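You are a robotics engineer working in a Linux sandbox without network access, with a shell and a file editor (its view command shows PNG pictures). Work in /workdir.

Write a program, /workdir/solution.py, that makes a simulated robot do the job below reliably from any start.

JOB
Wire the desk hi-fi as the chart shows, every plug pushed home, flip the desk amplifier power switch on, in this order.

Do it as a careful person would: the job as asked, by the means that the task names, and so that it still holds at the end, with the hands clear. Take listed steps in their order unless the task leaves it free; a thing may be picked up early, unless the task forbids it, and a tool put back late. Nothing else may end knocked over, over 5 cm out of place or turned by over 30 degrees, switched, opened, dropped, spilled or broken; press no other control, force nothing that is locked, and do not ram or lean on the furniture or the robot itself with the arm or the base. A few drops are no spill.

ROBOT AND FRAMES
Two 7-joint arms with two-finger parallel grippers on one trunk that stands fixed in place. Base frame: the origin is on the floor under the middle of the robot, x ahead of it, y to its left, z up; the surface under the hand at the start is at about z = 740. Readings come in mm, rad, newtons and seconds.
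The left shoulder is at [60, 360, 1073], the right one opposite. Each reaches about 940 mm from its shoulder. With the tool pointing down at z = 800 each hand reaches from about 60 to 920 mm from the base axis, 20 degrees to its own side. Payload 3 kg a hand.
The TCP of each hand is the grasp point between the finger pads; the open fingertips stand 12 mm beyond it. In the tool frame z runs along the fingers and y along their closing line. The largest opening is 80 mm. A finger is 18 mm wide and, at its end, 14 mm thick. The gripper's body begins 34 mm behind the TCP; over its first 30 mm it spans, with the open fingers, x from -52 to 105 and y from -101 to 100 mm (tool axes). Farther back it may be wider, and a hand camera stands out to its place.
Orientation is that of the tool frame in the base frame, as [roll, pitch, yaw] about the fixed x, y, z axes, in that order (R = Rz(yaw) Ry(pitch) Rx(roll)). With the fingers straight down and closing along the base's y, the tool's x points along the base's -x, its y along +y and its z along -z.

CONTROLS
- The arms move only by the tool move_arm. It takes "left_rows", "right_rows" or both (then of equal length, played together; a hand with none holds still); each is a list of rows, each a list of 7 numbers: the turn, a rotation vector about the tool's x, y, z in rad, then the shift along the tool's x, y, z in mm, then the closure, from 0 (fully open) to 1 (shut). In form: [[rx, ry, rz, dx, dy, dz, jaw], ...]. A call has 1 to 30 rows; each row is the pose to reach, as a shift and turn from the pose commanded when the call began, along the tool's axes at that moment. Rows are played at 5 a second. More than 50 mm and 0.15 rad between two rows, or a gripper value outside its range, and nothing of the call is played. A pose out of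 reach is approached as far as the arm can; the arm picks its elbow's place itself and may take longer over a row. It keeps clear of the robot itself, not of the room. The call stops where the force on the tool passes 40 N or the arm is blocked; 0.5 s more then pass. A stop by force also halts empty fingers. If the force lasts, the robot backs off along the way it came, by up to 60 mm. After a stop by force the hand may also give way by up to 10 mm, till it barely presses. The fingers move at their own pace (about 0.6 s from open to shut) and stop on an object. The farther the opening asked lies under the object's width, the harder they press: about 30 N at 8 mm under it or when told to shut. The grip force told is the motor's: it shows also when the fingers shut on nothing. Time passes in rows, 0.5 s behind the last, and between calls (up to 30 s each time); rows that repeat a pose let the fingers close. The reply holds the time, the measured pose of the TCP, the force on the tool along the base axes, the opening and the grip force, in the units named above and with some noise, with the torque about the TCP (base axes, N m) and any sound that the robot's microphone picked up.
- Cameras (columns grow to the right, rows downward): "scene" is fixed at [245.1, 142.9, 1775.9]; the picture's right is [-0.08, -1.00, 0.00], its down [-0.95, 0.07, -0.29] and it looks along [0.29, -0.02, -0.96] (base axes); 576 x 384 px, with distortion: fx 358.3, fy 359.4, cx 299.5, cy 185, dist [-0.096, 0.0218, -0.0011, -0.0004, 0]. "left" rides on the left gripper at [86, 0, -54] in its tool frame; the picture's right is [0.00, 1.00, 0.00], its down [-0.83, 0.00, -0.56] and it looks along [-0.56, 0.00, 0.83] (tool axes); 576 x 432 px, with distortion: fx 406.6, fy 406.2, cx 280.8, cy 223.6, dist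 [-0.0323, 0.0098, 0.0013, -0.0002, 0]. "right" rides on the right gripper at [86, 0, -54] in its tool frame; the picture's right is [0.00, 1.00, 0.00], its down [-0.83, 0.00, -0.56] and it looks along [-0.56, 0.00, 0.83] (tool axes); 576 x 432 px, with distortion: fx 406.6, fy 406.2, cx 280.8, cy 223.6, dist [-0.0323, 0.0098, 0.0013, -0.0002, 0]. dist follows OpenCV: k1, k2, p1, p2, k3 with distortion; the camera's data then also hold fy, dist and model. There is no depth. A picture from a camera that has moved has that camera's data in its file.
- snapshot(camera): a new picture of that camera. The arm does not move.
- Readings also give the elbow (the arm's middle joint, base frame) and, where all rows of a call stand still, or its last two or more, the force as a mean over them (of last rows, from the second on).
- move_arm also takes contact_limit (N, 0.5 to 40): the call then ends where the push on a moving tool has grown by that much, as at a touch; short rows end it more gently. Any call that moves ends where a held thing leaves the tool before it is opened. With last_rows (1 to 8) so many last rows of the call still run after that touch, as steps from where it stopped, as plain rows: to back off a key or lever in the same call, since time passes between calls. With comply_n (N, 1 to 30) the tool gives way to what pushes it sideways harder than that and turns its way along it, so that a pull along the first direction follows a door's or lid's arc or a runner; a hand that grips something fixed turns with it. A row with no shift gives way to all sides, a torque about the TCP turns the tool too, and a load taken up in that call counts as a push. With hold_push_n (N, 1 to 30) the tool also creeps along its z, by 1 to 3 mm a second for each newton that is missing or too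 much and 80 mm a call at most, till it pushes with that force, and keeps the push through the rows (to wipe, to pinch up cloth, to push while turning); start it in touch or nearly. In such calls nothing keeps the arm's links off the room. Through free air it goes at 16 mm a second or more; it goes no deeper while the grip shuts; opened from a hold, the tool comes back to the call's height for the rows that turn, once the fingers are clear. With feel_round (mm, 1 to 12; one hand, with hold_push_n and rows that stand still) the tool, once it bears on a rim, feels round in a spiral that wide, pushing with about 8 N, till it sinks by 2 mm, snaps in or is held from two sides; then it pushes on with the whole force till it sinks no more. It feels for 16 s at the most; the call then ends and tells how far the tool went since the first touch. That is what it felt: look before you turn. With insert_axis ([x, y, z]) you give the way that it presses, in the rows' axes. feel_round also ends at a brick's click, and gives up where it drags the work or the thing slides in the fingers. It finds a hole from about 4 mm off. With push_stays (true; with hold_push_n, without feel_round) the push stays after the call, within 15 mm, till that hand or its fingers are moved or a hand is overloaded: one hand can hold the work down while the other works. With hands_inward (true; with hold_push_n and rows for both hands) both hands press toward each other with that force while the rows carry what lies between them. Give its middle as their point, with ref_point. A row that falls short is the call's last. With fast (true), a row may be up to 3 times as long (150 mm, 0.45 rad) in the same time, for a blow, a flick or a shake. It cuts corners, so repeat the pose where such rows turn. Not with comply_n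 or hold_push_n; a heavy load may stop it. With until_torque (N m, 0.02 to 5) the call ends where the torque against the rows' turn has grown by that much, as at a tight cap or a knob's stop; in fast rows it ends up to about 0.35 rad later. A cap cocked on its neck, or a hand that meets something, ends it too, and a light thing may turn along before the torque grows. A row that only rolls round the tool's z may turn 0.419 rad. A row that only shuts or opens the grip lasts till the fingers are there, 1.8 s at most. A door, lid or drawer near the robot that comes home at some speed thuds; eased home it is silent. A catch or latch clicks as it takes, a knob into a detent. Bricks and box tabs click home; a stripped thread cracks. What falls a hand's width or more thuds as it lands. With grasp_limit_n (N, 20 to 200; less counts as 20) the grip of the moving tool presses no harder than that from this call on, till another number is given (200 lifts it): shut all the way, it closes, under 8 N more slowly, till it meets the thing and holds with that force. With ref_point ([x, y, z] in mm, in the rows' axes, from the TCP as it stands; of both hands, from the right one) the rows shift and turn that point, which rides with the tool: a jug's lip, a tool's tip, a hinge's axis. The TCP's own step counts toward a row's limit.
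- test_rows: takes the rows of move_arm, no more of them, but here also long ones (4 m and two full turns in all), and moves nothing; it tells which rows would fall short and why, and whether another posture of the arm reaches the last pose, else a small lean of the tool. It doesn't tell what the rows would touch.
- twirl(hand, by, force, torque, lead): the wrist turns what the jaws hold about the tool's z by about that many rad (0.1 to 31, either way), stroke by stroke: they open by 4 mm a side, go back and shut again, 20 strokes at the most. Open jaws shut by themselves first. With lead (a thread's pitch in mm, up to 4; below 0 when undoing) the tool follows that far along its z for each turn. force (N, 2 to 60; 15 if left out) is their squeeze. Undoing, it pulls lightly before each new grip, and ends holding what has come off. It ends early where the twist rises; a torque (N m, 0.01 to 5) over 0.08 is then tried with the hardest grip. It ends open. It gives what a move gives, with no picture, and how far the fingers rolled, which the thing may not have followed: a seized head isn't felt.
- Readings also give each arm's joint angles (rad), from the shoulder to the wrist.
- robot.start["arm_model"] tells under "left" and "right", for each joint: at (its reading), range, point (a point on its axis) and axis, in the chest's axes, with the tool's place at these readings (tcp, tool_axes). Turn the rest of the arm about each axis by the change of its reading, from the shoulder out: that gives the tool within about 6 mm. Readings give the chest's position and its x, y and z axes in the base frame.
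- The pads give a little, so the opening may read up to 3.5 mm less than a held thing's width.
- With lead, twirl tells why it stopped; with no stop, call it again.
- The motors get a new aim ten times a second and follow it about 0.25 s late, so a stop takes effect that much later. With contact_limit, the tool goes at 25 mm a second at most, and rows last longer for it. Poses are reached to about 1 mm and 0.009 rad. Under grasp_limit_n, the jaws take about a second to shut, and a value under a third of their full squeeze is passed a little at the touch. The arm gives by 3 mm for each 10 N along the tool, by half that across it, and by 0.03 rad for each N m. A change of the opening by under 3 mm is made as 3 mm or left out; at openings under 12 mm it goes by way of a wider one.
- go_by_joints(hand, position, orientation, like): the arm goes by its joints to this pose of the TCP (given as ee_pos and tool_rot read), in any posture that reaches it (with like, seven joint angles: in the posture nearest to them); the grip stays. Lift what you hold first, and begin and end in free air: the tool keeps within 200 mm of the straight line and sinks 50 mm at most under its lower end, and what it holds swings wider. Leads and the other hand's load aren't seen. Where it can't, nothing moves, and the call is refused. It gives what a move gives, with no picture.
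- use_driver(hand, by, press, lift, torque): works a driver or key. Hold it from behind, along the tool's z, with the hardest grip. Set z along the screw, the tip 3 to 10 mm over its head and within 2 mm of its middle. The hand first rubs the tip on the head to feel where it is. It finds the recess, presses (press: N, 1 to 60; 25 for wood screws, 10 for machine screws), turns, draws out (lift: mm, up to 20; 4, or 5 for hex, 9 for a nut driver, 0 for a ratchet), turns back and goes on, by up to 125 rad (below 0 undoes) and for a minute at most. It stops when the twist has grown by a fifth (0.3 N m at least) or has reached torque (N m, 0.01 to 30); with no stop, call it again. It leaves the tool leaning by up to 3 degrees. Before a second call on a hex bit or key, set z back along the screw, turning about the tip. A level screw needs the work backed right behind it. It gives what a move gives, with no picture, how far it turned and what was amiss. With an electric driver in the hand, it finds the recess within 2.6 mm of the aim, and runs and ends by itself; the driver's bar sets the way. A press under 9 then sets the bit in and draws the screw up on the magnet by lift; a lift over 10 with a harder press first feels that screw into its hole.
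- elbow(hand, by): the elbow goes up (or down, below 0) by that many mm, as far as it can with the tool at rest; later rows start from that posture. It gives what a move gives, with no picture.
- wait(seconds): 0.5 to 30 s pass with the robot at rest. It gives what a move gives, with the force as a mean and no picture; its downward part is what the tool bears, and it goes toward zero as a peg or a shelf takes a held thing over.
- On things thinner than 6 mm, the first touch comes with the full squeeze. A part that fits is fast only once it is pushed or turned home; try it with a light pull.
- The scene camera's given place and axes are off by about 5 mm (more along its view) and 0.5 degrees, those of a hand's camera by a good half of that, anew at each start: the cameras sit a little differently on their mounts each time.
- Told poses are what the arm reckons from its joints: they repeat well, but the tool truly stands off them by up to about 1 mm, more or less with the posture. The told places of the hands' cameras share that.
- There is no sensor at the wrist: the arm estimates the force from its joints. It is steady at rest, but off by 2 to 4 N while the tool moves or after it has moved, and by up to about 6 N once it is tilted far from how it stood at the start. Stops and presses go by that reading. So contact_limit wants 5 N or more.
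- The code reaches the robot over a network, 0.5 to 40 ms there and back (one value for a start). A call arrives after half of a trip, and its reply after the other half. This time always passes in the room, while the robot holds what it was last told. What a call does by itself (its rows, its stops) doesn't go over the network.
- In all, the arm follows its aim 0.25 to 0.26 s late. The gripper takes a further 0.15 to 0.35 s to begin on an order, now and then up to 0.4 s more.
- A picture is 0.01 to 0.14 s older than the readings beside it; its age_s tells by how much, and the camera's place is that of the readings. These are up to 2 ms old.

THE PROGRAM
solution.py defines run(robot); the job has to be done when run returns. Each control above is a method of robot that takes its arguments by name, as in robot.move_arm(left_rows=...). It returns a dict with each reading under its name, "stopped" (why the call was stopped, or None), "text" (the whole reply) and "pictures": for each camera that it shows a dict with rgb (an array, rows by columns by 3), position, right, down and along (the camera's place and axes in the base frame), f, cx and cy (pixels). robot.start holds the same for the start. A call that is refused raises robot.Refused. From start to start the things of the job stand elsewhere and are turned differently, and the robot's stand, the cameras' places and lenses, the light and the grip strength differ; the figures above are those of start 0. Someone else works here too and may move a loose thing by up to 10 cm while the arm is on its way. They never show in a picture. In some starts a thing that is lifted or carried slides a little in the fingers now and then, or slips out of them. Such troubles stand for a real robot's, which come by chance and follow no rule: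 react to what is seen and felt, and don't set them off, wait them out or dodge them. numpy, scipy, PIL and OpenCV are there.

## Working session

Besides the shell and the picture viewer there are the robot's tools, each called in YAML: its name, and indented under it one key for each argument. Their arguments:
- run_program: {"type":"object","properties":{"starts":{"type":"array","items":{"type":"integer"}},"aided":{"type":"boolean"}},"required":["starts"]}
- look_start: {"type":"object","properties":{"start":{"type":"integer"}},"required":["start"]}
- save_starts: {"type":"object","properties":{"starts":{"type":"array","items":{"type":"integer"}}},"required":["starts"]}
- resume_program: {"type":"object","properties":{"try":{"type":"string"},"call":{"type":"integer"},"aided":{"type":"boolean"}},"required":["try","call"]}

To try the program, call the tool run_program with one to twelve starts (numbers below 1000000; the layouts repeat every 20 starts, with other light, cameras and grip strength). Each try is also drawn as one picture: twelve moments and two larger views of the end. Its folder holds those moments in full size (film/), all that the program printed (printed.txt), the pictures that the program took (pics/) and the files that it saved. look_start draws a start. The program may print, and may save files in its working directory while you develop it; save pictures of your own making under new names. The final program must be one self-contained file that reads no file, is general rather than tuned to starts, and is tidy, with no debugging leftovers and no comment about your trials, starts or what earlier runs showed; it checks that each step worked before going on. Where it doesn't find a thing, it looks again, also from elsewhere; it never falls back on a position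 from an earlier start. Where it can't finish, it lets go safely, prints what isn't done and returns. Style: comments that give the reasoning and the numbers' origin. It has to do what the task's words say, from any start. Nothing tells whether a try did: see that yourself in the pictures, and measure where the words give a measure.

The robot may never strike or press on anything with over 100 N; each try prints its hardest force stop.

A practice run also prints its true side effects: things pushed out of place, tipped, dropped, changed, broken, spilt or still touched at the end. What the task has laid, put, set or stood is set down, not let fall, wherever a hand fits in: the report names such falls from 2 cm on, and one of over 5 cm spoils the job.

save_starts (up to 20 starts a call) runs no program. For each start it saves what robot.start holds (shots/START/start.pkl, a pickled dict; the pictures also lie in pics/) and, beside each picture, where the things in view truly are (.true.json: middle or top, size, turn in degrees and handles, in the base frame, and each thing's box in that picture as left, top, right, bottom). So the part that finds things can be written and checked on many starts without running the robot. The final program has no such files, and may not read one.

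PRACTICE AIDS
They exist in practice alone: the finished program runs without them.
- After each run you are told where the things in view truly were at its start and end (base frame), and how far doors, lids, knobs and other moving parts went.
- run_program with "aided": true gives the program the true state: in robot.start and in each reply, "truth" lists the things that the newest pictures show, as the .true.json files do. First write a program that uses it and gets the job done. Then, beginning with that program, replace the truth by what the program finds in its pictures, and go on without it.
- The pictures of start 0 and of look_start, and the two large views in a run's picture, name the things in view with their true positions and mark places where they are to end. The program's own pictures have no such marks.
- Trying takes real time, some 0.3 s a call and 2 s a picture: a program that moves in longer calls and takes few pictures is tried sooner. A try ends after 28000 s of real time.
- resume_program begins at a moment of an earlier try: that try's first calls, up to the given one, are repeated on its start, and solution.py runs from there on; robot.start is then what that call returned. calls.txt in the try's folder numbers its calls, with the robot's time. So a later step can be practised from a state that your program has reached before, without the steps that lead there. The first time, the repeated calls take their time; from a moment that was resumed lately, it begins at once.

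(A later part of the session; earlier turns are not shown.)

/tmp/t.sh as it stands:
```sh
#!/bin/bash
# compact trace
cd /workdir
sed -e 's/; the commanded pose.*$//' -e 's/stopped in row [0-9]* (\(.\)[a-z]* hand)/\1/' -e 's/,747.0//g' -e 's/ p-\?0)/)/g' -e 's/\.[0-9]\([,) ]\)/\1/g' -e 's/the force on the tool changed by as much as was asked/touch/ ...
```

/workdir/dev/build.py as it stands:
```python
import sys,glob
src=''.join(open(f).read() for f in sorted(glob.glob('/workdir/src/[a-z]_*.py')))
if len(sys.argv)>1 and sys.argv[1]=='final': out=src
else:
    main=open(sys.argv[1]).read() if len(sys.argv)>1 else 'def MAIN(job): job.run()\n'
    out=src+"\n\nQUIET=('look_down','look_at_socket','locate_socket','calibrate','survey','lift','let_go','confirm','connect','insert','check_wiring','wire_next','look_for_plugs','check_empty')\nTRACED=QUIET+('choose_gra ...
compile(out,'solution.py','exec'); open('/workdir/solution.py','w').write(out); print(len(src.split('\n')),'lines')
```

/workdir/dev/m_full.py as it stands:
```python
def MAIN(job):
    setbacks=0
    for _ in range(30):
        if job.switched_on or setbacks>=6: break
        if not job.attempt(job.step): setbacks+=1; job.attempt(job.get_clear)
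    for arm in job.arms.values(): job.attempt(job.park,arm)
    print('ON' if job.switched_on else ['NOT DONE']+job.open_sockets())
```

View /workdir/runs/026_start36/film.png

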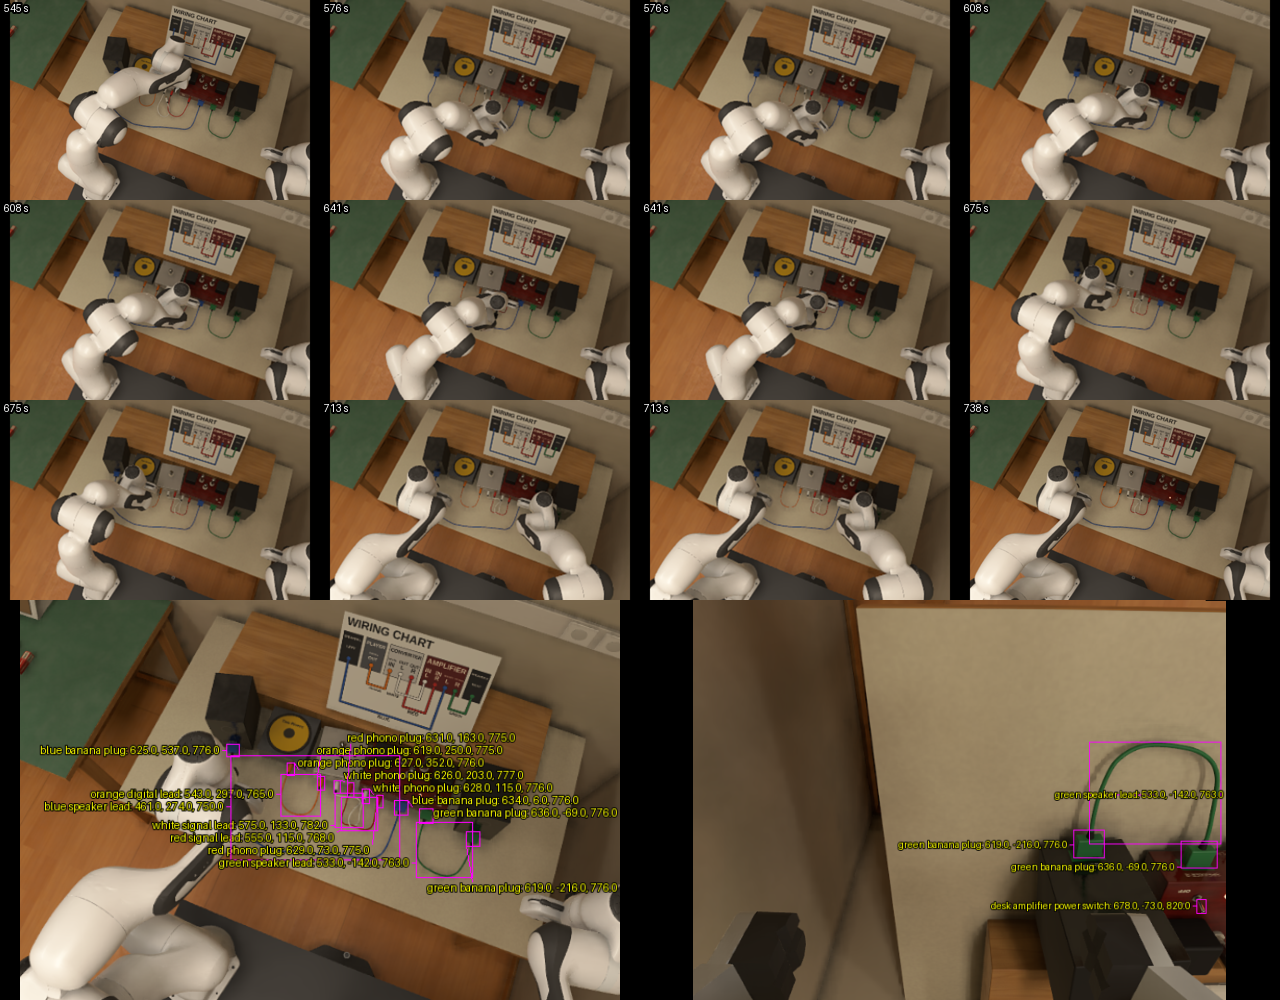

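```bash
cd /workdir; python3 dev/build.py dev/m_full.py; cp -r src /tmp/src_027
```

```text
1756 lines
```

run_program:
  starts: [22,24,26,29,30,31,32,37,39,20,36,56]
  aided: true

```text
start 22: the program ran to its end; ended at 709 s after 454 calls; force stops 0; side effects: none; picture: runs/027_start22/film.png
truly, at the start (base frame, mm): orange digital lead middle [566.0, 378.0, 743.0]; orange phono plug middle [661.0, 391.0, 747.0], turned -114.0 degrees; orange phono plug middle [621.0, 299.0, 747.0], turned -114.0 degrees; white signal lead middle [532.0, 176.0, 743.0]; white phono plug middle [614.0, 220.0, 747.0], turned -90.0 degrees; white phono plug middle [614.0, 130.0, 747.0], turned -90.0 degrees; red signal lead middle [601.0, 32.0, 743.0]; red phono plug middle [688.0, 67.0, 747.0], turned -97.0 degrees; red phono plug middle [677.0, -22.0, 747.0], turned -97.0 degrees; blue speaker lead middle [477.0, 225.0, 736.0]; blue banana plug middle [674.0, 475.0, 747.0], turned -101.0 degrees; blue banana plug middle [568.0, -80.0, 747.0], turned -101.0 degrees; green speaker lead middle [555.0, -156.0, 743.0]; green banana plug middle [665.0, -111.0, 747.0], turned -101.0 degrees; green banana plug middle [641.0, -228.0, 747.0], turned -101.0 degrees; desk amplifier power switch middle [758.0, -128.0, 820.0], turned to -0.0 degrees (shut 0.0, open 36.0)
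truly, at the end (base frame, mm): orange digital lead middle [640.0, 272.0, 765.0]; orange phono plug middle [733.0, 310.0, 776.0], turned -91.0 degrees; orange phono plug middle [706.0, 219.0, 776.0], turned -88.0 degrees; white signal lead middle [633.0, 113.0, 765.0]; white phono plug middle [707.0, 173.0, 775.0], turned -89.0 degrees; white phono plug middle [720.0, 62.0, 776.0], turned -91.0 degrees; red signal lead middle [635.0, 80.0, 765.0]; red phono plug middle [709.0, 132.0, 776.0], turned -91.0 degrees; red phono plug middle [720.0, 21.0, 776.0], turned -92.0 degrees; blue speaker lead middle [552.0, 225.0, 750.0]; blue banana plug middle [721.0, 490.0, 776.0], turned -86.0 degrees; blue banana plug middle [723.0, -48.0, 776.0], turned -91.0 degrees; green speaker lead middle [619.0, -195.0, 763.0]; green banana plug middle [723.0, -123.0, 776.0], turned -91.0 degrees; green banana plug middle [709.0, -265.0, 776.0], turned -92.0 degrees
truly, parts that move: desk amplifier power switch turns from 0 (shut) to 36 (open) degrees: -0 at the start, -0 to 36 on the way, 36 at the end
Setback: the lead has caught on something
ON
calls 454 robot time 709.4 real 955

start 24: the program ran to its end; ended at 681 s after 425 calls; force stops 0; side effects: none; picture: runs/027_start24/film.png
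truly, at the start (base frame, mm): orange digital lead middle [409.0, 218.0, 743.0]; orange phono plug middle [480.0, 283.0, 747.0], turned -79.0 degrees; orange phono plug middle [499.0, 184.0, 747.0], turned -79.0 degrees; white signal lead middle [387.0, 70.0, 743.0]; white phono plug middle [449.0, 141.0, 747.0], turned -70.0 degrees; white phono plug middle [480.0, 56.0, 747.0], turned -70.0 degrees; red signal lead middle [398.0, -136.0, 743.0]; red phono plug middle [447.0, -55.0, 747.0], turned -60.0 degrees; red phono plug middle [492.0, -133.0, 747.0], turned -60.0 degrees; blue speaker lead middle [343.0, 65.0, 743.0]; blue banana plug middle [478.0, 353.0, 747.0], turned -88.0 degrees; blue banana plug middle [501.0, -211.0, 747.0], turned -88.0 degrees; green speaker lead middle [395.0, -324.0, 743.0]; green banana plug middle [500.0, -276.0, 747.0], turned -97.0 degrees; green banana plug middle [486.0, -395.0, 747.0], turned -97.0 degrees; desk amplifier power switch middle [623.0, -225.0, 820.0], turned to -0.0 degrees (shut 0.0, open 36.0)
truly, at the end (base frame, mm): orange digital lead middle [502.0, 164.0, 768.0]; orange phono plug middle [584.0, 210.0, 776.0], turned -90.0 degrees; orange phono plug middle [583.0, 121.0, 776.0], turned -89.0 degrees; white signal lead middle [504.0, 19.0, 761.0]; white phono plug middle [584.0, 75.0, 776.0], turned -90.0 degrees; white phono plug middle [583.0, -35.0, 775.0], turned -91.0 degrees; red signal lead middle [503.0, -21.0, 763.0]; red phono plug middle [583.0, 33.0, 775.0], turned -89.0 degrees; red phono plug middle [583.0, -77.0, 775.0], turned -90.0 degrees; blue speaker lead middle [423.0, 113.0, 750.0]; blue banana plug middle [579.0, 399.0, 776.0], turned -91.0 degrees; blue banana plug middle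 [587.0, -145.0, 776.0], turned -91.0 degrees; green speaker lead middle [480.0, -278.0, 763.0]; green banana plug middle [588.0, -219.0, 776.0], turned -91.0 degrees; green banana plug middle [566.0, -348.0, 776.0], turned -90.0 degrees; desk amplifier power switch middle [629.0, -225.0, 820.0], turned to 36.0 degrees (shut 0.0, open 36.0)
truly, parts that move: desk amplifier power switch turns from 0 (shut) to 36 (open) degrees: -0 at the start, -0 to 36 on the way, 36 at the end
ON
calls 425 robot time 681.0 real 935

start 26: the program ran to its end; ended at 649 s after 402 calls; force stops 0; side effects: none; picture: runs/027_start26/film.png
truly, at the start (base frame, mm): orange digital lead middle [470.0, 146.0, 743.0]; orange phono plug middle [509.0, 234.0, 747.0], turned -56.0 degrees; orange phono plug middle [566.0, 151.0, 747.0], turned -55.0 degrees; white signal lead middle [551.0, 165.0, 743.0]; white phono plug middle [625.0, 223.0, 747.0], turned -80.0 degrees; white phono plug middle [640.0, 134.0, 747.0], turned -80.0 degrees; red signal lead middle [545.0, -3.0, 743.0]; red phono plug middle [637.0, 14.0, 747.0], turned -109.0 degrees; red phono plug middle [609.0, -72.0, 747.0], turned -108.0 degrees; blue speaker lead middle [396.0, 170.0, 687.0]; blue banana plug middle [574.0, 415.0, 747.0], turned -93.0 degrees; blue banana plug middle [460.0, -156.0, 747.0], turned -121.0 degrees; green speaker lead middle [508.0, -204.0, 743.0]; green banana plug middle [623.0, -189.0, 747.0], turned -114.0 degrees; green banana plug middle [574.0, -299.0, 747.0], turned -114.0 degrees; desk amplifier power switch middle [717.0, -176.0, 820.0], turned to -0.0 degrees (shut 0.0, open 36.0)
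truly, at the end (base frame, mm): orange digital lead middle [601.0, 212.0, 765.0]; orange phono plug middle [682.0, 258.0, 776.0], turned -89.0 degrees; orange phono plug middle [683.0, 171.0, 775.0], turned -89.0 degrees; white signal lead middle [599.0, 71.0, 766.0]; white phono plug middle [683.0, 125.0, 776.0], turned -89.0 degrees; white phono plug middle [675.0, 14.0, 776.0], turned -90.0 degrees; red signal lead middle [600.0, 30.0, 763.0]; red phono plug middle [684.0, 83.0, 775.0], turned -89.0 degrees; red phono plug middle [675.0, -28.0, 775.0], turned -89.0 degrees; blue speaker lead middle [511.0, 169.0, 750.0]; blue banana plug middle [671.0, 448.0, 776.0], turned -91.0 degrees; blue banana plug middle [681.0, -96.0, 776.0], turned -90.0 degrees; green speaker lead middle [583.0, -226.0, 763.0]; green banana plug middle [682.0, -171.0, 776.0], turned -89.0 degrees; green banana plug middle [680.0, -290.0, 776.0], turned -98.0 degrees; left desk speaker middle [757.0, 446.0, 835.0], turned -92.0 degrees
truly, parts that move: desk amplifier power switch turns from 0 (shut) to 36 (open) degrees: -0 at the start, -0 to 36 on the way, 36 at the end
ON
calls 402 robot time 648.5 real 880

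start 29: the program ran to its end; ended at 670 s after 436 calls; force stops 0; side effects: none; picture: runs/027_start29/film.png
truly, at the start (base frame, mm): orange digital lead middle [485.0, 358.0, 743.0]; orange phono plug middle [576.0, 387.0, 747.0], turned -104.0 degrees; orange phono plug middle [552.0, 290.0, 747.0], turned -104.0 degrees; white signal lead middle [529.0, 192.0, 743.0]; white phono plug middle [618.0, 221.0, 747.0], turned -101.0 degrees; white phono plug middle [601.0, 132.0, 747.0], turned -101.0 degrees; red signal lead middle [552.0, 62.0, 743.0]; red phono plug middle [646.0, 63.0, 747.0], turned -118.0 degrees; red phono plug middle [603.0, -16.0, 747.0], turned -118.0 degrees; blue speaker lead middle [457.0, 180.0, 712.0]; blue banana plug middle [555.0, 479.0, 747.0], turned -81.0 degrees; blue banana plug middle [644.0, -79.0, 747.0], turned -89.0 degrees; green speaker lead middle [557.0, -293.0, 743.0]; green banana plug middle [625.0, -200.0, 747.0], turned -68.0 degrees; green banana plug middle [671.0, -311.0, 747.0], turned -67.0 degrees; desk amplifier power switch middle [773.0, -125.0, 820.0], turned to -0.0 degrees (shut 0.0, open 36.0)
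truly, at the end (base frame, mm): orange digital lead middle [652.0, 266.0, 767.0]; orange phono plug middle [734.0, 310.0, 776.0], turned -90.0 degrees; orange phono plug middle [733.0, 222.0, 776.0], turned -89.0 degrees; white signal lead middle [653.0, 120.0, 765.0]; white phono plug middle [734.0, 176.0, 776.0], turned -90.0 degrees; white phono plug middle [733.0, 65.0, 776.0], turned -90.0 degrees; red signal lead middle [653.0, 80.0, 762.0]; red phono plug middle [734.0, 134.0, 776.0], turned -90.0 degrees; red phono plug middle [733.0, 23.0, 775.0], turned -90.0 degrees; blue speaker lead middle [570.0, 224.0, 750.0]; blue banana plug middle [737.0, 496.0, 776.0], turned -92.0 degrees; blue banana plug middle [737.0, -45.0, 776.0], turned -90.0 degrees; green speaker lead middle [630.0, -184.0, 763.0]; green banana plug middle [737.0, -120.0, 776.0], turned -90.0 degrees; green banana plug middle [715.0, -262.0, 776.0], turned -94.0 degrees
truly, parts that move: desk amplifier power switch turns from 0 (shut) to 36 (open) degrees: -0 at the start, -0 to 36 on the way, 36 at the end
ON
calls 436 robot time 670.2 real 871

start 30: the program ran to its end; ended at 786 s after 493 calls; force stops 0; side effects: none; picture: runs/027_start30/film.png
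truly, at the start (base frame, mm): orange digital lead middle [442.0, 240.0, 743.0]; orange phono plug middle [536.0, 229.0, 747.0], turned -65.0 degrees; white signal lead middle [388.0, 100.0, 743.0]; white phono plug middle [480.0, 122.0, 747.0], turned -106.0 degrees; white phono plug middle [456.0, 34.0, 747.0], turned -105.0 degrees; red signal lead middle [492.0, -54.0, 743.0]; red phono plug middle [547.0, 22.0, 747.0], turned -64.0 degrees; red phono plug middle [586.0, -59.0, 747.0], turned -64.0 degrees; blue speaker lead middle [383.0, 151.0, 736.0]; blue banana plug middle [583.0, 401.0, 747.0], turned -101.0 degrees; blue banana plug middle [477.0, -153.0, 747.0], turned -101.0 degrees; green speaker lead middle [459.0, -268.0, 743.0]; green banana plug middle [561.0, -215.0, 747.0], turned -94.0 degrees; green banana plug middle [553.0, -334.0, 747.0], turned -94.0 degrees; desk amplifier power switch middle [656.0, -232.0, 820.0], turned to -0.0 degrees (shut 0.0, open 36.0); left desk speaker middle [721.0, 396.0, 835.0], turned -87.0 degrees
truly, at the end (base frame, mm): orange digital lead middle [552.0, 167.0, 766.0]; orange phono plug middle [633.0, 209.0, 776.0], turned -90.0 degrees; orange phono plug middle [634.0, 126.0, 776.0], turned -91.0 degrees; white signal lead middle [550.0, 22.0, 764.0]; white phono plug middle [632.0, 80.0, 775.0], turned -90.0 degrees; white phono plug middle [628.0, -39.0, 776.0], turned -95.0 degrees; red signal lead middle [551.0, -26.0, 765.0]; red phono plug middle [632.0, 38.0, 776.0], turned -90.0 degrees; red phono plug middle [626.0, -81.0, 776.0], turned -93.0 degrees; blue speaker lead middle [463.0, 134.0, 750.0]; blue banana plug middle [636.0, 392.0, 776.0], turned -86.0 degrees; blue banana plug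 middle [625.0, -149.0, 776.0], turned -94.0 degrees; green speaker lead middle [533.0, -290.0, 762.0]; green banana plug middle [621.0, -224.0, 776.0], turned -94.0 degrees; green banana plug middle [637.0, -357.0, 776.0], turned -92.0 degrees; desk amplifier power switch middle [662.0, -232.0, 820.0], turned to 36.0 degrees (shut 0.0, open 36.0)
truly, parts that move: desk amplifier power switch turns from 0 (shut) to 36 (open) degrees: -0 at the start, -0 to 36 on the way, 36 at the end
ON
calls 493 robot time 786.1 real 1060

start 31: the program ran to its end; ended at 606 s after 413 calls; force stops 0; side effects: none; picture: runs/027_start31/film.png
truly, at the start (base frame, mm): orange digital lead middle [434.0, 210.0, 743.0]; orange phono plug middle [490.0, 287.0, 747.0], turned -68.0 degrees; orange phono plug middle [528.0, 195.0, 747.0], turned -68.0 degrees; white signal lead middle [499.0, 97.0, 743.0]; white phono plug middle [580.0, 144.0, 747.0], turned -88.0 degrees; white phono plug middle [582.0, 54.0, 747.0], turned -88.0 degrees; red signal lead middle [486.0, 51.0, 745.0]; red phono plug middle [564.0, 105.0, 747.0], turned -83.0 degrees; red phono plug middle [573.0, 16.0, 747.0], turned -84.0 degrees; blue speaker lead middle [402.0, 247.0, 743.0]; blue banana plug middle [576.0, 513.0, 747.0], turned -96.0 degrees; blue banana plug middle [519.0, -49.0, 747.0], turned -96.0 degrees; green speaker lead middle [451.0, -147.0, 743.0]; green banana plug middle [566.0, -138.0, 747.0], turned -117.0 degrees; green banana plug middle [511.0, -245.0, 747.0], turned -117.0 degrees; desk amplifier power switch middle [650.0, -127.0, 820.0], turned to -0.0 degrees (shut 0.0, open 36.0)
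truly, at the end (base frame, mm): orange digital lead middle [549.0, 265.0, 765.0]; orange phono plug middle [632.0, 310.0, 776.0], turned -91.0 degrees; orange phono plug middle [628.0, 219.0, 776.0], turned -86.0 degrees; white signal lead middle [541.0, 124.0, 758.0]; white phono plug middle [629.0, 174.0, 775.0], turned -87.0 degrees; white phono plug middle [609.0, 63.0, 776.0], turned -90.0 degrees; red signal lead middle [542.0, 82.0, 763.0]; red phono plug middle [633.0, 132.0, 776.0], turned -87.0 degrees; red phono plug middle [610.0, 21.0, 776.0], turned -89.0 degrees; blue speaker lead middle [459.0, 236.0, 750.0]; blue banana plug middle [633.0, 499.0, 776.0], turned -85.0 degrees; blue banana plug middle [614.0, -47.0, 776.0], turned -90.0 degrees; green speaker lead middle [521.0, -180.0, 763.0]; green banana plug middle [615.0, -122.0, 776.0], turned -90.0 degrees; green banana plug middle [622.0, -242.0, 776.0], turned -97.0 degrees; desk amplifier power switch middle [657.0, -127.0, 820.0], turned to 36.0 degrees (shut 0.0, open 36.0)
truly, parts that move: desk amplifier power switch turns from 0 (shut) to 36 (open) degrees: -0 at the start, -0 to 36 on the way, 36 at the end
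ON
calls 413 robot time 606.3 real 816

start 32: the program ran to its end; ended at 623 s after 404 calls; force stops 0; side effects: none; picture: runs/027_start32/film.png
truly, at the start (base frame, mm): orange digital lead middle [559.0, 260.0, 743.0]; orange phono plug middle [643.0, 306.0, 747.0], turned -93.0 degrees; orange phono plug middle [638.0, 206.0, 747.0], turned -93.0 degrees; white signal lead middle [509.0, 110.0, 743.0]; white phono plug middle [596.0, 145.0, 747.0], turned -97.0 degrees; white phono plug middle [586.0, 56.0, 747.0], turned -97.0 degrees; red signal lead middle [613.0, -5.0, 743.0]; red phono plug middle [706.0, 13.0, 747.0], turned -107.0 degrees; red phono plug middle [679.0, -73.0, 747.0], turned -107.0 degrees; blue speaker lead middle [444.0, 117.0, 692.0]; blue banana plug middle [624.0, 368.0, 747.0], turned -91.0 degrees; blue banana plug middle [525.0, -191.0, 747.0], turned -107.0 degrees; green speaker lead middle [580.0, -253.0, 743.0]; green banana plug middle [690.0, -217.0, 747.0], turned -103.0 degrees; green banana plug middle [663.0, -334.0, 747.0], turned -103.0 degrees; desk amplifier power switch middle [773.0, -225.0, 820.0], turned to -0.0 degrees (shut 0.0, open 36.0)
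truly, at the end (base frame, mm): orange digital lead middle [651.0, 165.0, 766.0]; orange phono plug middle [732.0, 210.0, 776.0], turned -90.0 degrees; orange phono plug middle [733.0, 122.0, 776.0], turned -89.0 degrees; white signal lead middle [653.0, 19.0, 763.0]; white phono plug middle [733.0, 76.0, 776.0], turned -90.0 degrees; white phono plug middle [733.0, -35.0, 775.0], turned -90.0 degrees; red signal lead middle [655.0, -23.0, 758.0]; red phono plug middle [734.0, 34.0, 776.0], turned -90.0 degrees; red phono plug middle [733.0, -77.0, 775.0], turned -90.0 degrees; blue speaker lead middle [567.0, 116.0, 750.0]; blue banana plug middle [734.0, 401.0, 776.0], turned -83.0 degrees; blue banana plug middle [737.0, -145.0, 776.0], turned -91.0 degrees; green speaker lead middle [633.0, -273.0, 762.0]; green banana plug middle [737.0, -220.0, 776.0], turned -91.0 degrees; green banana plug middle [724.0, -345.0, 776.0], turned -99.0 degrees; desk amplifier power switch middle [779.0, -225.0, 820.0], turned to 36.0 degrees (shut 0.0, open 36.0)
truly, parts that move: desk amplifier power switch turns from 0 (shut) to 36 (open) degrees: -0 at the start, -0 to 36 on the way, 36 at the end
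ON
calls 404 robot time 623.3 real 816

start 37: the program ran to its end; ended at 1208 s after 749 calls; force stops 0; side effects: none; picture: runs/027_start37/film.png
truly, at the start (base frame, mm): orange digital lead middle [454.0, 252.0, 743.0]; orange phono plug middle [522.0, 319.0, 747.0], turned -77.0 degrees; orange phono plug middle [545.0, 222.0, 747.0], turned -77.0 degrees; white signal lead middle [512.0, 105.0, 743.0]; white phono plug middle [578.0, 172.0, 747.0], turned -73.0 degrees; white phono plug middle [604.0, 85.0, 747.0], turned -73.0 degrees; red signal lead middle [486.0, 4.0, 743.0]; red phono plug middle [574.0, 38.0, 747.0], turned -98.0 degrees; red phono plug middle [562.0, -52.0, 747.0], turned -97.0 degrees; blue speaker lead middle [398.0, 94.0, 709.0]; blue banana plug middle [470.0, 404.0, 747.0], turned -75.0 degrees; blue banana plug middle [602.0, -148.0, 747.0], turned -82.0 degrees; green speaker lead middle [493.0, -282.0, 743.0]; green banana plug middle [602.0, -243.0, 747.0], turned -101.0 degrees; green banana plug middle [578.0, -361.0, 747.0], turned -101.0 degrees; desk amplifier power switch middle [723.0, -175.0, 820.0], turned to -0.0 degrees (shut 0.0, open 36.0)
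truly, at the end (base frame, mm): orange digital lead middle [588.0, 203.0, 765.0]; orange phono plug middle [662.0, 255.0, 776.0], turned -87.0 degrees; orange phono plug middle [676.0, 166.0, 776.0], turned -84.0 degrees; white signal lead middle [600.0, 64.0, 765.0]; white phono plug middle [680.0, 121.0, 776.0], turned -85.0 degrees; white phono plug middle [682.0, 15.0, 776.0], turned -90.0 degrees; red signal lead middle [602.0, 25.0, 763.0]; red phono plug middle [683.0, 79.0, 775.0], turned -86.0 degrees; red phono plug middle [682.0, -27.0, 775.0], turned -90.0 degrees; blue speaker lead middle [530.0, 167.0, 750.0]; blue banana plug middle [673.0, 454.0, 776.0], turned -92.0 degrees; blue banana plug middle [687.0, -95.0, 776.0], turned -89.0 degrees; green speaker lead middle [579.0, -232.0, 763.0]; green banana plug middle [688.0, -170.0, 776.0], turned -90.0 degrees; green banana plug middle [663.0, -303.0, 776.0], turned -90.0 degrees; right desk speaker middle [749.0, -305.0, 835.0], turned -91.0 degrees
truly, parts that move: desk amplifier power switch turns from 0 (shut) to 36 (open) degrees: -0 at the start, -0 to 36 on the way, 36 at the end
Setback: no plug can be got at
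Setback: the lead has caught on something
ON
calls 749 robot time 1207.8 real 1323

start 39: the program ran to its end; ended at 741 s after 469 calls; force stops 0; side effects: none; picture: runs/027_start39/film.png
truly, at the start (base frame, mm): orange digital lead middle [509.0, 203.0, 743.0]; orange phono plug middle [576.0, 271.0, 747.0], turned -76.0 degrees; orange phono plug middle [600.0, 174.0, 747.0], turned -76.0 degrees; white signal lead middle [516.0, 78.0, 744.0]; white phono plug middle [601.0, 119.0, 747.0], turned -92.0 degrees; white phono plug middle [596.0, 29.0, 747.0], turned -93.0 degrees; red signal lead middle [589.0, 18.0, 743.0]; red phono plug middle [679.0, 45.0, 747.0], turned -102.0 degrees; red phono plug middle [660.0, -43.0, 747.0], turned -102.0 degrees; blue speaker lead middle [441.0, 102.0, 689.0]; blue banana plug middle [607.0, 363.0, 747.0], turned -89.0 degrees; blue banana plug middle [533.0, -196.0, 747.0], turned -102.0 degrees; green speaker lead middle [516.0, -266.0, 743.0]; green banana plug middle [637.0, -262.0, 747.0], turned -124.0 degrees; green banana plug middle [571.0, -362.0, 747.0], turned -124.0 degrees; desk amplifier power switch middle [773.0, -225.0, 820.0], turned to -0.0 degrees (shut 0.0, open 36.0)
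truly, at the end (base frame, mm): orange digital lead middle [647.0, 163.0, 765.0]; orange phono plug middle [722.0, 213.0, 776.0], turned -91.0 degrees; orange phono plug middle [734.0, 121.0, 776.0], turned -89.0 degrees; white signal lead middle [652.0, 19.0, 765.0]; white phono plug middle [733.0, 75.0, 775.0], turned -89.0 degrees; white phono plug middle [733.0, -35.0, 776.0], turned -91.0 degrees; red signal lead middle [655.0, -30.0, 765.0]; red phono plug middle [733.0, 33.0, 776.0], turned -88.0 degrees; red phono plug middle [732.0, -77.0, 776.0], turned -90.0 degrees; blue speaker lead middle [570.0, 131.0, 750.0]; blue banana plug middle [737.0, 396.0, 776.0], turned -91.0 degrees; blue banana plug middle [737.0, -145.0, 776.0], turned -90.0 degrees; green speaker lead middle [642.0, -299.0, 763.0]; green banana plug middle [737.0, -220.0, 776.0], turned -90.0 degrees; green banana plug middle [738.0, -356.0, 776.0], turned -88.0 degrees; desk amplifier power switch middle [779.0, -225.0, 820.0], turned to 36.0 degrees (shut 0.0, open 36.0)
truly, parts that move: desk amplifier power switch turns from 0 (shut) to 36 (open) degrees: -0 at the start, -0 to 36 on the way, 36 at the end
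ON
calls 469 robot time 741.2 real 980

start 20: the program ran to its end; ended at 1071 s after 671 calls; force stops 1, the hardest at 40 N; side effects: none; picture: runs/027_start20/film.png
truly, at the start (base frame, mm): orange digital lead middle [509.0, 333.0, 743.0]; orange phono plug middle [567.0, 409.0, 747.0], turned -69.0 degrees; orange phono plug middle [603.0, 316.0, 747.0], turned -69.0 degrees; white signal lead middle [495.0, 145.0, 743.0]; white phono plug middle [535.0, 230.0, 747.0], turned -53.0 degrees; white phono plug middle [589.0, 158.0, 747.0], turned -53.0 degrees; red signal lead middle [493.0, -67.0, 743.0]; red phono plug middle [536.0, 17.0, 747.0], turned -55.0 degrees; red phono plug middle [587.0, -57.0, 747.0], turned -55.0 degrees; blue speaker lead middle [328.0, 194.0, 684.0]; blue banana plug middle [471.0, 465.0, 747.0], turned -89.0 degrees; blue banana plug middle [436.0, -98.0, 747.0], turned -98.0 degrees; green speaker lead middle [435.0, -172.0, 743.0]; green banana plug middle [544.0, -120.0, 747.0], turned -100.0 degrees; green banana plug middle [523.0, -238.0, 747.0], turned -100.0 degrees; desk amplifier power switch middle [673.0, -125.0, 820.0], turned to -0.0 degrees (shut 0.0, open 36.0)
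truly, at the end (base frame, mm): orange digital lead middle [552.0, 265.0, 766.0]; orange phono plug middle [632.0, 310.0, 776.0], turned -90.0 degrees; orange phono plug middle [634.0, 223.0, 776.0], turned -89.0 degrees; white signal lead middle [553.0, 120.0, 762.0]; white phono plug middle [633.0, 177.0, 775.0], turned -90.0 degrees; white phono plug middle [633.0, 66.0, 775.0], turned -91.0 degrees; red signal lead middle [553.0, 80.0, 765.0]; red phono plug middle [633.0, 135.0, 776.0], turned -90.0 degrees; red phono plug middle [633.0, 23.0, 776.0], turned -90.0 degrees; blue speaker lead middle [472.0, 220.0, 750.0]; blue banana plug middle [639.0, 496.0, 776.0], turned -90.0 degrees; blue banana plug middle [637.0, -45.0, 776.0], turned -90.0 degrees; green speaker lead middle [539.0, -201.0, 763.0]; green banana plug middle [637.0, -120.0, 776.0], turned -89.0 degrees; green banana plug middle [632.0, -267.0, 776.0], turned -90.0 degrees; desk amplifier power switch middle [679.0, -125.0, 820.0], turned to 36.0 degrees (shut 0.0, open 36.0)
truly, parts that move: desk amplifier power switch turns from 0 (shut) to 36 (open) degrees: -0 at the start, -0 to 36 on the way, 36 at the end
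Setback: the blue plug sits too askew in the fingers
Setback: the blue plug sits too askew in the fingers
Setback: stopped in row 3 (left hand): the held thing left the tool; the commanded pose is now the measured one
Setback: stopped in row 2 (left hand): the force on the tool passed its limit at 40 N (the readings are from after the stop); the commanded pose is now the measured one
Setback: the lead has caught on something
Setback: the fingers met something above the blue plug
ON
calls 671 robot time 1071.1 real 1328

start 36: the program ran to its end; ended at 670 s after 422 calls; force stops 0; side effects: none; picture: runs/027_start36/film.png
truly, at the start (base frame, mm): orange digital lead middle [436.0, 424.0, 743.0]; orange phono plug middle [516.0, 372.0, 747.0], turned -92.0 degrees; white signal lead middle [445.0, 231.0, 744.0]; white phono plug middle [499.0, 307.0, 747.0], turned -65.0 degrees; white phono plug middle [538.0, 227.0, 747.0], turned -62.0 degrees; red signal lead middle [485.0, 160.0, 745.0]; red phono plug middle [577.0, 178.0, 747.0], turned -108.0 degrees; red phono plug middle [549.0, 92.0, 747.0], turned -108.0 degrees; blue speaker lead middle [403.0, 286.0, 743.0]; blue banana plug middle [569.0, 557.0, 747.0], turned -94.0 degrees; blue banana plug middle [528.0, -6.0, 747.0], turned -94.0 degrees; green speaker lead middle [442.0, -162.0, 743.0]; green banana plug middle [552.0, -127.0, 747.0], turned -104.0 degrees; green banana plug middle [524.0, -244.0, 747.0], turned -104.0 degrees; desk amplifier power switch middle [671.0, -73.0, 820.0], turned to -0.0 degrees (shut 0.0, open 36.0); right desk speaker middle [706.0, -208.0, 835.0], turned -85.0 degrees
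truly, at the end (base frame, mm): orange digital lead middle [550.0, 307.0, 767.0]; orange phono plug middle [630.0, 347.0, 777.0], turned -89.0 degrees; orange phono plug middle [633.0, 272.0, 776.0], turned -89.0 degrees; white signal lead middle [552.0, 171.0, 758.0]; white phono plug middle [634.0, 226.0, 776.0], turned -90.0 degrees; white phono plug middle [627.0, 116.0, 775.0], turned -89.0 degrees; red signal lead middle [551.0, 131.0, 763.0]; red phono plug middle [633.0, 184.0, 776.0], turned -89.0 degrees; red phono plug middle [628.0, 74.0, 775.0], turned -89.0 degrees; blue speaker lead middle [463.0, 276.0, 750.0]; blue banana plug middle [628.0, 540.0, 776.0], turned -78.0 degrees; blue banana plug middle [634.0, 6.0, 776.0], turned -89.0 degrees; green speaker lead middle [533.0, -141.0, 763.0]; green banana plug middle [636.0, -69.0, 776.0], turned -90.0 degrees; green banana plug middle [619.0, -216.0, 776.0], turned -86.0 degrees; desk amplifier power switch middle [678.0, -73.0, 820.0], turned to 36.0 degrees (shut 0.0, open 36.0)
truly, parts that move: desk amplifier power switch turns from 0 (shut) to 36 (open) degrees: -0 at the start, -0 to 36 on the way, 36 at the end
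ON
calls 422 robot time 669.5 real 918

start 56: the program ran to its end; ended at 646 s after 411 calls; force stops 0; side effects: none; picture: runs/027_start56/film.png
truly, at the start (base frame, mm): orange digital lead middle [436.0, 424.0, 743.0]; orange phono plug middle [519.0, 472.0, 747.0], turned -92.0 degrees; orange phono plug middle [516.0, 372.0, 747.0], turned -92.0 degrees; white signal lead middle [445.0, 231.0, 744.0]; white phono plug middle [499.0, 307.0, 747.0], turned -65.0 degrees; white phono plug middle [538.0, 227.0, 747.0], turned -62.0 degrees; red signal lead middle [485.0, 160.0, 745.0]; red phono plug middle [577.0, 178.0, 747.0], turned -108.0 degrees; red phono plug middle [549.0, 92.0, 747.0], turned -108.0 degrees; blue speaker lead middle [403.0, 286.0, 743.0]; blue banana plug middle [569.0, 557.0, 747.0], turned -94.0 degrees; blue banana plug middle [528.0, -6.0, 747.0], turned -94.0 degrees; green speaker lead middle [442.0, -162.0, 743.0]; green banana plug middle [552.0, -127.0, 747.0], turned -104.0 degrees; green banana plug middle [524.0, -244.0, 747.0], turned -104.0 degrees; desk amplifier power switch middle [671.0, -73.0, 820.0], turned to -0.0 degrees (shut 0.0, open 36.0)
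truly, at the end (base frame, mm): orange digital lead middle [548.0, 310.0, 766.0]; orange phono plug middle [625.0, 355.0, 776.0], turned -89.0 degrees; orange phono plug middle [634.0, 273.0, 776.0], turned -90.0 degrees; white signal lead middle [552.0, 172.0, 758.0]; white phono plug middle [634.0, 227.0, 776.0], turned -90.0 degrees; white phono plug middle [627.0, 116.0, 775.0], turned -89.0 degrees; red signal lead middle [551.0, 131.0, 763.0]; red phono plug middle [633.0, 185.0, 776.0], turned -89.0 degrees; red phono plug middle [629.0, 74.0, 776.0], turned -89.0 degrees; blue speaker lead middle [458.0, 270.0, 750.0]; blue banana plug middle [624.0, 538.0, 776.0], turned -77.0 degrees; blue banana plug middle [634.0, 6.0, 776.0], turned -89.0 degrees; green speaker lead middle [533.0, -142.0, 763.0]; green banana plug middle [635.0, -69.0, 776.0], turned -89.0 degrees; green banana plug middle [622.0, -215.0, 776.0], turned -87.0 degrees; desk amplifier power switch middle [678.0, -73.0, 820.0], turned to 36.0 degrees (shut 0.0, open 36.0)
truly, parts that move: desk amplifier power switch turns from 0 (shut) to 36 (open) degrees: -0 at the start, -0 to 36 on the way, 36 at the end
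ON
calls 411 robot time 645.5 real 887
```

```bash
cd /workdir; for s in 22 24 26 29 30 31 32 37 39 20 36 56; do echo -n "$s: "; grep -c "heard: snap" runs/027_start$s/trace.txt; done; /tmp/t.sh 027_start20; /tmp/t.sh 027_start37
```

```text
22: 10
24: 10
26: 10
29: 10
30: 10
31: 10
32: 10
37: 10
39: 10
20: 10
36: 10
56: 10

#22 CG green P(543,-119 h-10) amplifier -> G(c63 (h-10 p5) o48 loose) | 
#26 CG blue P(435,-98 h-7) amplifier -> G(c63 (h-7 p5) o48 loose cov) | 
#31 CG blue P(470,464 h1) left speaker -> G(c35 (h1 p21) o48 F) | #48 set_down P(451,463,756 h1 p21) -> None | 
#66 CG blue P(435,-98 h-7) amplifier -> G(c63 (h-7 p5) o48 loose cov) | 
#67 CG green P(542,-120 h-10) amplifier -> G(c63 (h-10 p5) o48 loose) | 
#72 CG blue P(471,463 h4) left speaker -> G(c35 (h4 p21) o48 F) | #89 set_down P(452,463,755 h4 p21) -> None | 
#107 CG blue P(435,-98 h-7) amplifier -> G(c63 (h-7 p5) o48 loose cov) | 
#108 CG green P(542,-120 h-10) amplifier -> G(c63 (h-10 p5) o48 loose) | 
#116 CG white P(588,156 h36) amplifier -> G(c5 (h26 p22) o34 F) | push [1 5 9 10 13 16 14 17 4] True | 
#156 CG blue P(436,-97 h-7) amplifier -> G(c63 (h-7 p5) o48 loose cov) | 
#157 CG green P(543,-119 h-10) amplifier -> G(c63 (h-10 p5) o48 loose) | 
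#162 CG white P(528,208 h57) converter -> G(c0 (h57 p22) o30 F) | push [8 13 13 3] True | 
#194 CG blue P(435,-97 h-7) amplifier -> G(c63 (h-7 p5) o48 loose cov) | 
#195 CG green P(542,-119 h-10) amplifier -> G(c63 (h-10 p5) o48 loose) | 
#200 CG orange P(602,314 h20) converter -> G(c1 (h20 p22) o30 F) | push [0 4 9 13 16 18 17 18 4] True | 
#236 CG blue P(435,-98 h-8) amplifier -> G(c63 (h-8 p5) o48 loose cov) | 
#237 CG green P(542,-119 h-10) amplifier -> G(c63 (h-10 p5) o48 loose) | 
#242 CG orange P(543,366 h44) player -> G(c0 (h44 p22) o30 F) | push [-1 5 8 9 9 2] True | 
#275 CG blue P(435,-98 h-7) amplifier -> G(c63 (h-7 p5) o48 loose cov) | 
#276 CG green P(542,-119 h-10) amplifier -> G(c63 (h-10 p5) o48 loose) | 
#281 CG red P(535,15 h34) converter -> G(c0 (h34 p22) o30 F) | #301 ['feel_in'] l: it sank and bears again or is held from two sides | push [1 1] True | 
#314 CG blue P(435,-98 h-10) amplifier -> G(c63 (h-10 p5) o48 loose cov) | 
#315 CG blue P(435,-98 h-10) amplifier -> G(c63 (h-10 p5) o48 loose cov) | #329 set_down P(510,-45,758 h0 p5) -> None | 
#350 CG red P(543,0 h-46) amplifier -> G(c4 (h-46 p22) o30 F) | push [9 10 12 1] True | 
#382 CG green P(522,-238 h-10) right speaker -> G(c8 (h-10 p27) o48 F) | push [2 5 8 6 7 11 16 19 18 20 3] True | 
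#420 CG green P(550,-124 h21) amplifier -> G(c0 (h21 p27) o48 F) | #432 ['take'] r: the held thing left the tool | push [-3 1 7 9 10 10 2] True | 
#455 CG blue P(471,464 h7) left speaker -> G(c34 (h7 p21) o48 F) | #470 ['lift'] l: the held thing left the tool | #469 lift 808 False !! l: the held thing left the tool | 
#479 CG blue P(518,-46 h-0) amplifier -> G(c0 (h-0 p27) o48 F) | push [0 3 3 3 7 9 12 10 3] True | 
#516 CG blue P(473,469 h11) left speaker -> G(c34 (h11 p21) o48 F) | 
#517 CG blue P(473,469 h11) left speaker -> G(c34 (h11 p21) o48 F) | #527 set_down P(476,496,754 h-1 p5) -> None | #520 drag . blue P(473,469 h11) left speaker -> True | 
#539 CG blue P(517,496 h8) left speaker -> G(c8 (h8 p27) o48 F) | #569 ['push'] l: the force on the tool passed its limit at 40 N (the readings are from after the stop) | #556 feel_in !! l: the force on the tool passed its limit at 40 N (the readings are from after the stop) | #570 ['set_down'] l: touch | #569 set_down P(499,493,755 h8 p27) !! the lead has caught on something | push [0 6 9 13 15 17 23 28 5] False | #611 press_home blue left speaker P(636,495,775 h-2) 0 -> True | #630 ['press_home'] l: touch | #627 press_home blue left speaker P(639,495,775 h-0 p-1) 2 !! the fingers met something above the blue plug | #609 confirm blue left speaker False !! the fingers met something above the blue plug | #601 check_empty blue left speaker !! the fingers met something above the blue plug | #583 recover_plugs  !! the fingers met something above the blue plug | #656 lamp_is_lit  -> False | #666 ['push'] None ['heard: click'] | push [0 0 0 1 3 4 1 1] True | #668 lamp_is_lit  -> True | #656 flip_switch  -> None | 

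#23 CG blue P(470,403 h15) left speaker -> G(c34 (h15 p21) o48 F) | push [4 5 2] False | push [0 5 8 11 13 13 4] True | #49 press_home blue left speaker P(669,454,775 h-2) 0 -> True | 
#67 CG red P(574,36 h-8) converter -> G(c6 (h-8 p22) o24 F) | push [-1 4 8 10 10 9 10 11 6 6 6 8 6 11 14 21 21 25 26 2] True | 
#126 CG orange P(522,318 h13) player -> G(c4 (h13 p22) o30 F) | #140 mh -> None | push [0 4 8 10 9 10 9 2] True | 
#163 CG white P(579,168 h15) converter -> None | 
#179 CG green P(577,-360 h-11) right speaker -> G(c8 (h-11 p27) o48 F) | push [3 6 8 7 7 9 13 17 17 15 4] True | 
#224 CG white P(579,168 h14) converter -> None | 
#340 CG white P(579,168 h15) converter -> None | 
#377 CG white P(604,84 h15) amplifier -> None | 
#380 CG orange P(600,184 h1) converter -> G(c79 (h46 p22) o50 loose) | 
#385 CG red P(567,-51 h-55) amplifier -> G(c0 (h-55 p22) o30 F) | push [-1 5 7 9 10 3] True | 
#421 CG white P(578,169 h15) converter -> None | 
#421 CG orange P(599,185 h1) converter -> G(c79 (h46 p22) o50 loose) | 
#427 CG white P(604,83 h16) amplifier -> None | 
#430 CG blue P(601,-147 h-5) amplifier -> G(c0 (h-5 p27) o48 F) | #445 ['lift'] r: touch | #444 lift 808 False !! the lead has caught on something | #445 set_down P(592,-147,755 h-5 p27) -> None | 
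#463 CG white P(579,168 h15) converter -> None | 
#463 CG orange P(600,184 h1) converter -> G(c82 (h46 p22) o50 loose) | 
#469 CG white P(604,84 h15) amplifier -> None | 
#472 CG blue P(601,-147 h-6) amplifier -> G(c0 (h-6 p27) o48 F) | 
#476 CG green P(612,-231 h-13) amplifier -> G(c2 (h-13 p27) o48 F) | push [-5 -4 4 5 9 13 15 20 15 3] True | 
#514 CG white P(579,168 h14) converter -> None | 
#514 CG orange P(600,184 h1) converter -> G(c79 (h46 p22) o50 loose) | 
#520 CG white P(605,84 h17) amplifier -> None | 
#523 CG blue P(602,-147 h-6) amplifier -> G(c106 (h-51 p5) o52 loose) | 
#529 CG white P(604,84 h17) amplifier -> None | #537 set_down P(499,-99,754 h17 p5) -> None | #529 drag . white P(604,84 h17) amplifier -> True | 
#550 CG orange P(601,181 h-2) converter -> G(c0 (h-2 p22) o30 F) | push [0 6 8 9 14 10 10 14 14 3] True | 
#587 CG white P(572,-77 h15) amplifier -> G(c0 (h15 p22) o30 F) | push [0 6 9 12 10 1] True | 
#621 CG white P(546,116 h62) converter -> G(c0 (h62 p22) o30 F) | push [-1 4 10 12 16 15 16 4] True | 
#656 CG blue P(601,-147 h-7) amplifier -> G(c102 (h-52 p5) o52 loose) | 
#657 CG blue P(601,-147 h-7) amplifier -> G(c102 (h-52 p5) o52 loose) | #665 set_down P(547,-94,754 h-0 p5) -> None | #658 drag . blue P(601,-147 h-7) amplifier -> True | 
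#677 CG blue P(599,-95 h3) amplifier -> G(c0 (h3 p27) o48 F) | push [-2 4 4 4 8 13 17 13 4] True | #734 lamp_is_lit  -> False | #744 ['push'] None ['heard: click'] | push [0 -1 -1 3 4 1 0 1] True | #746 lamp_is_lit  -> True | #734 flip_switch  -> None | 
```

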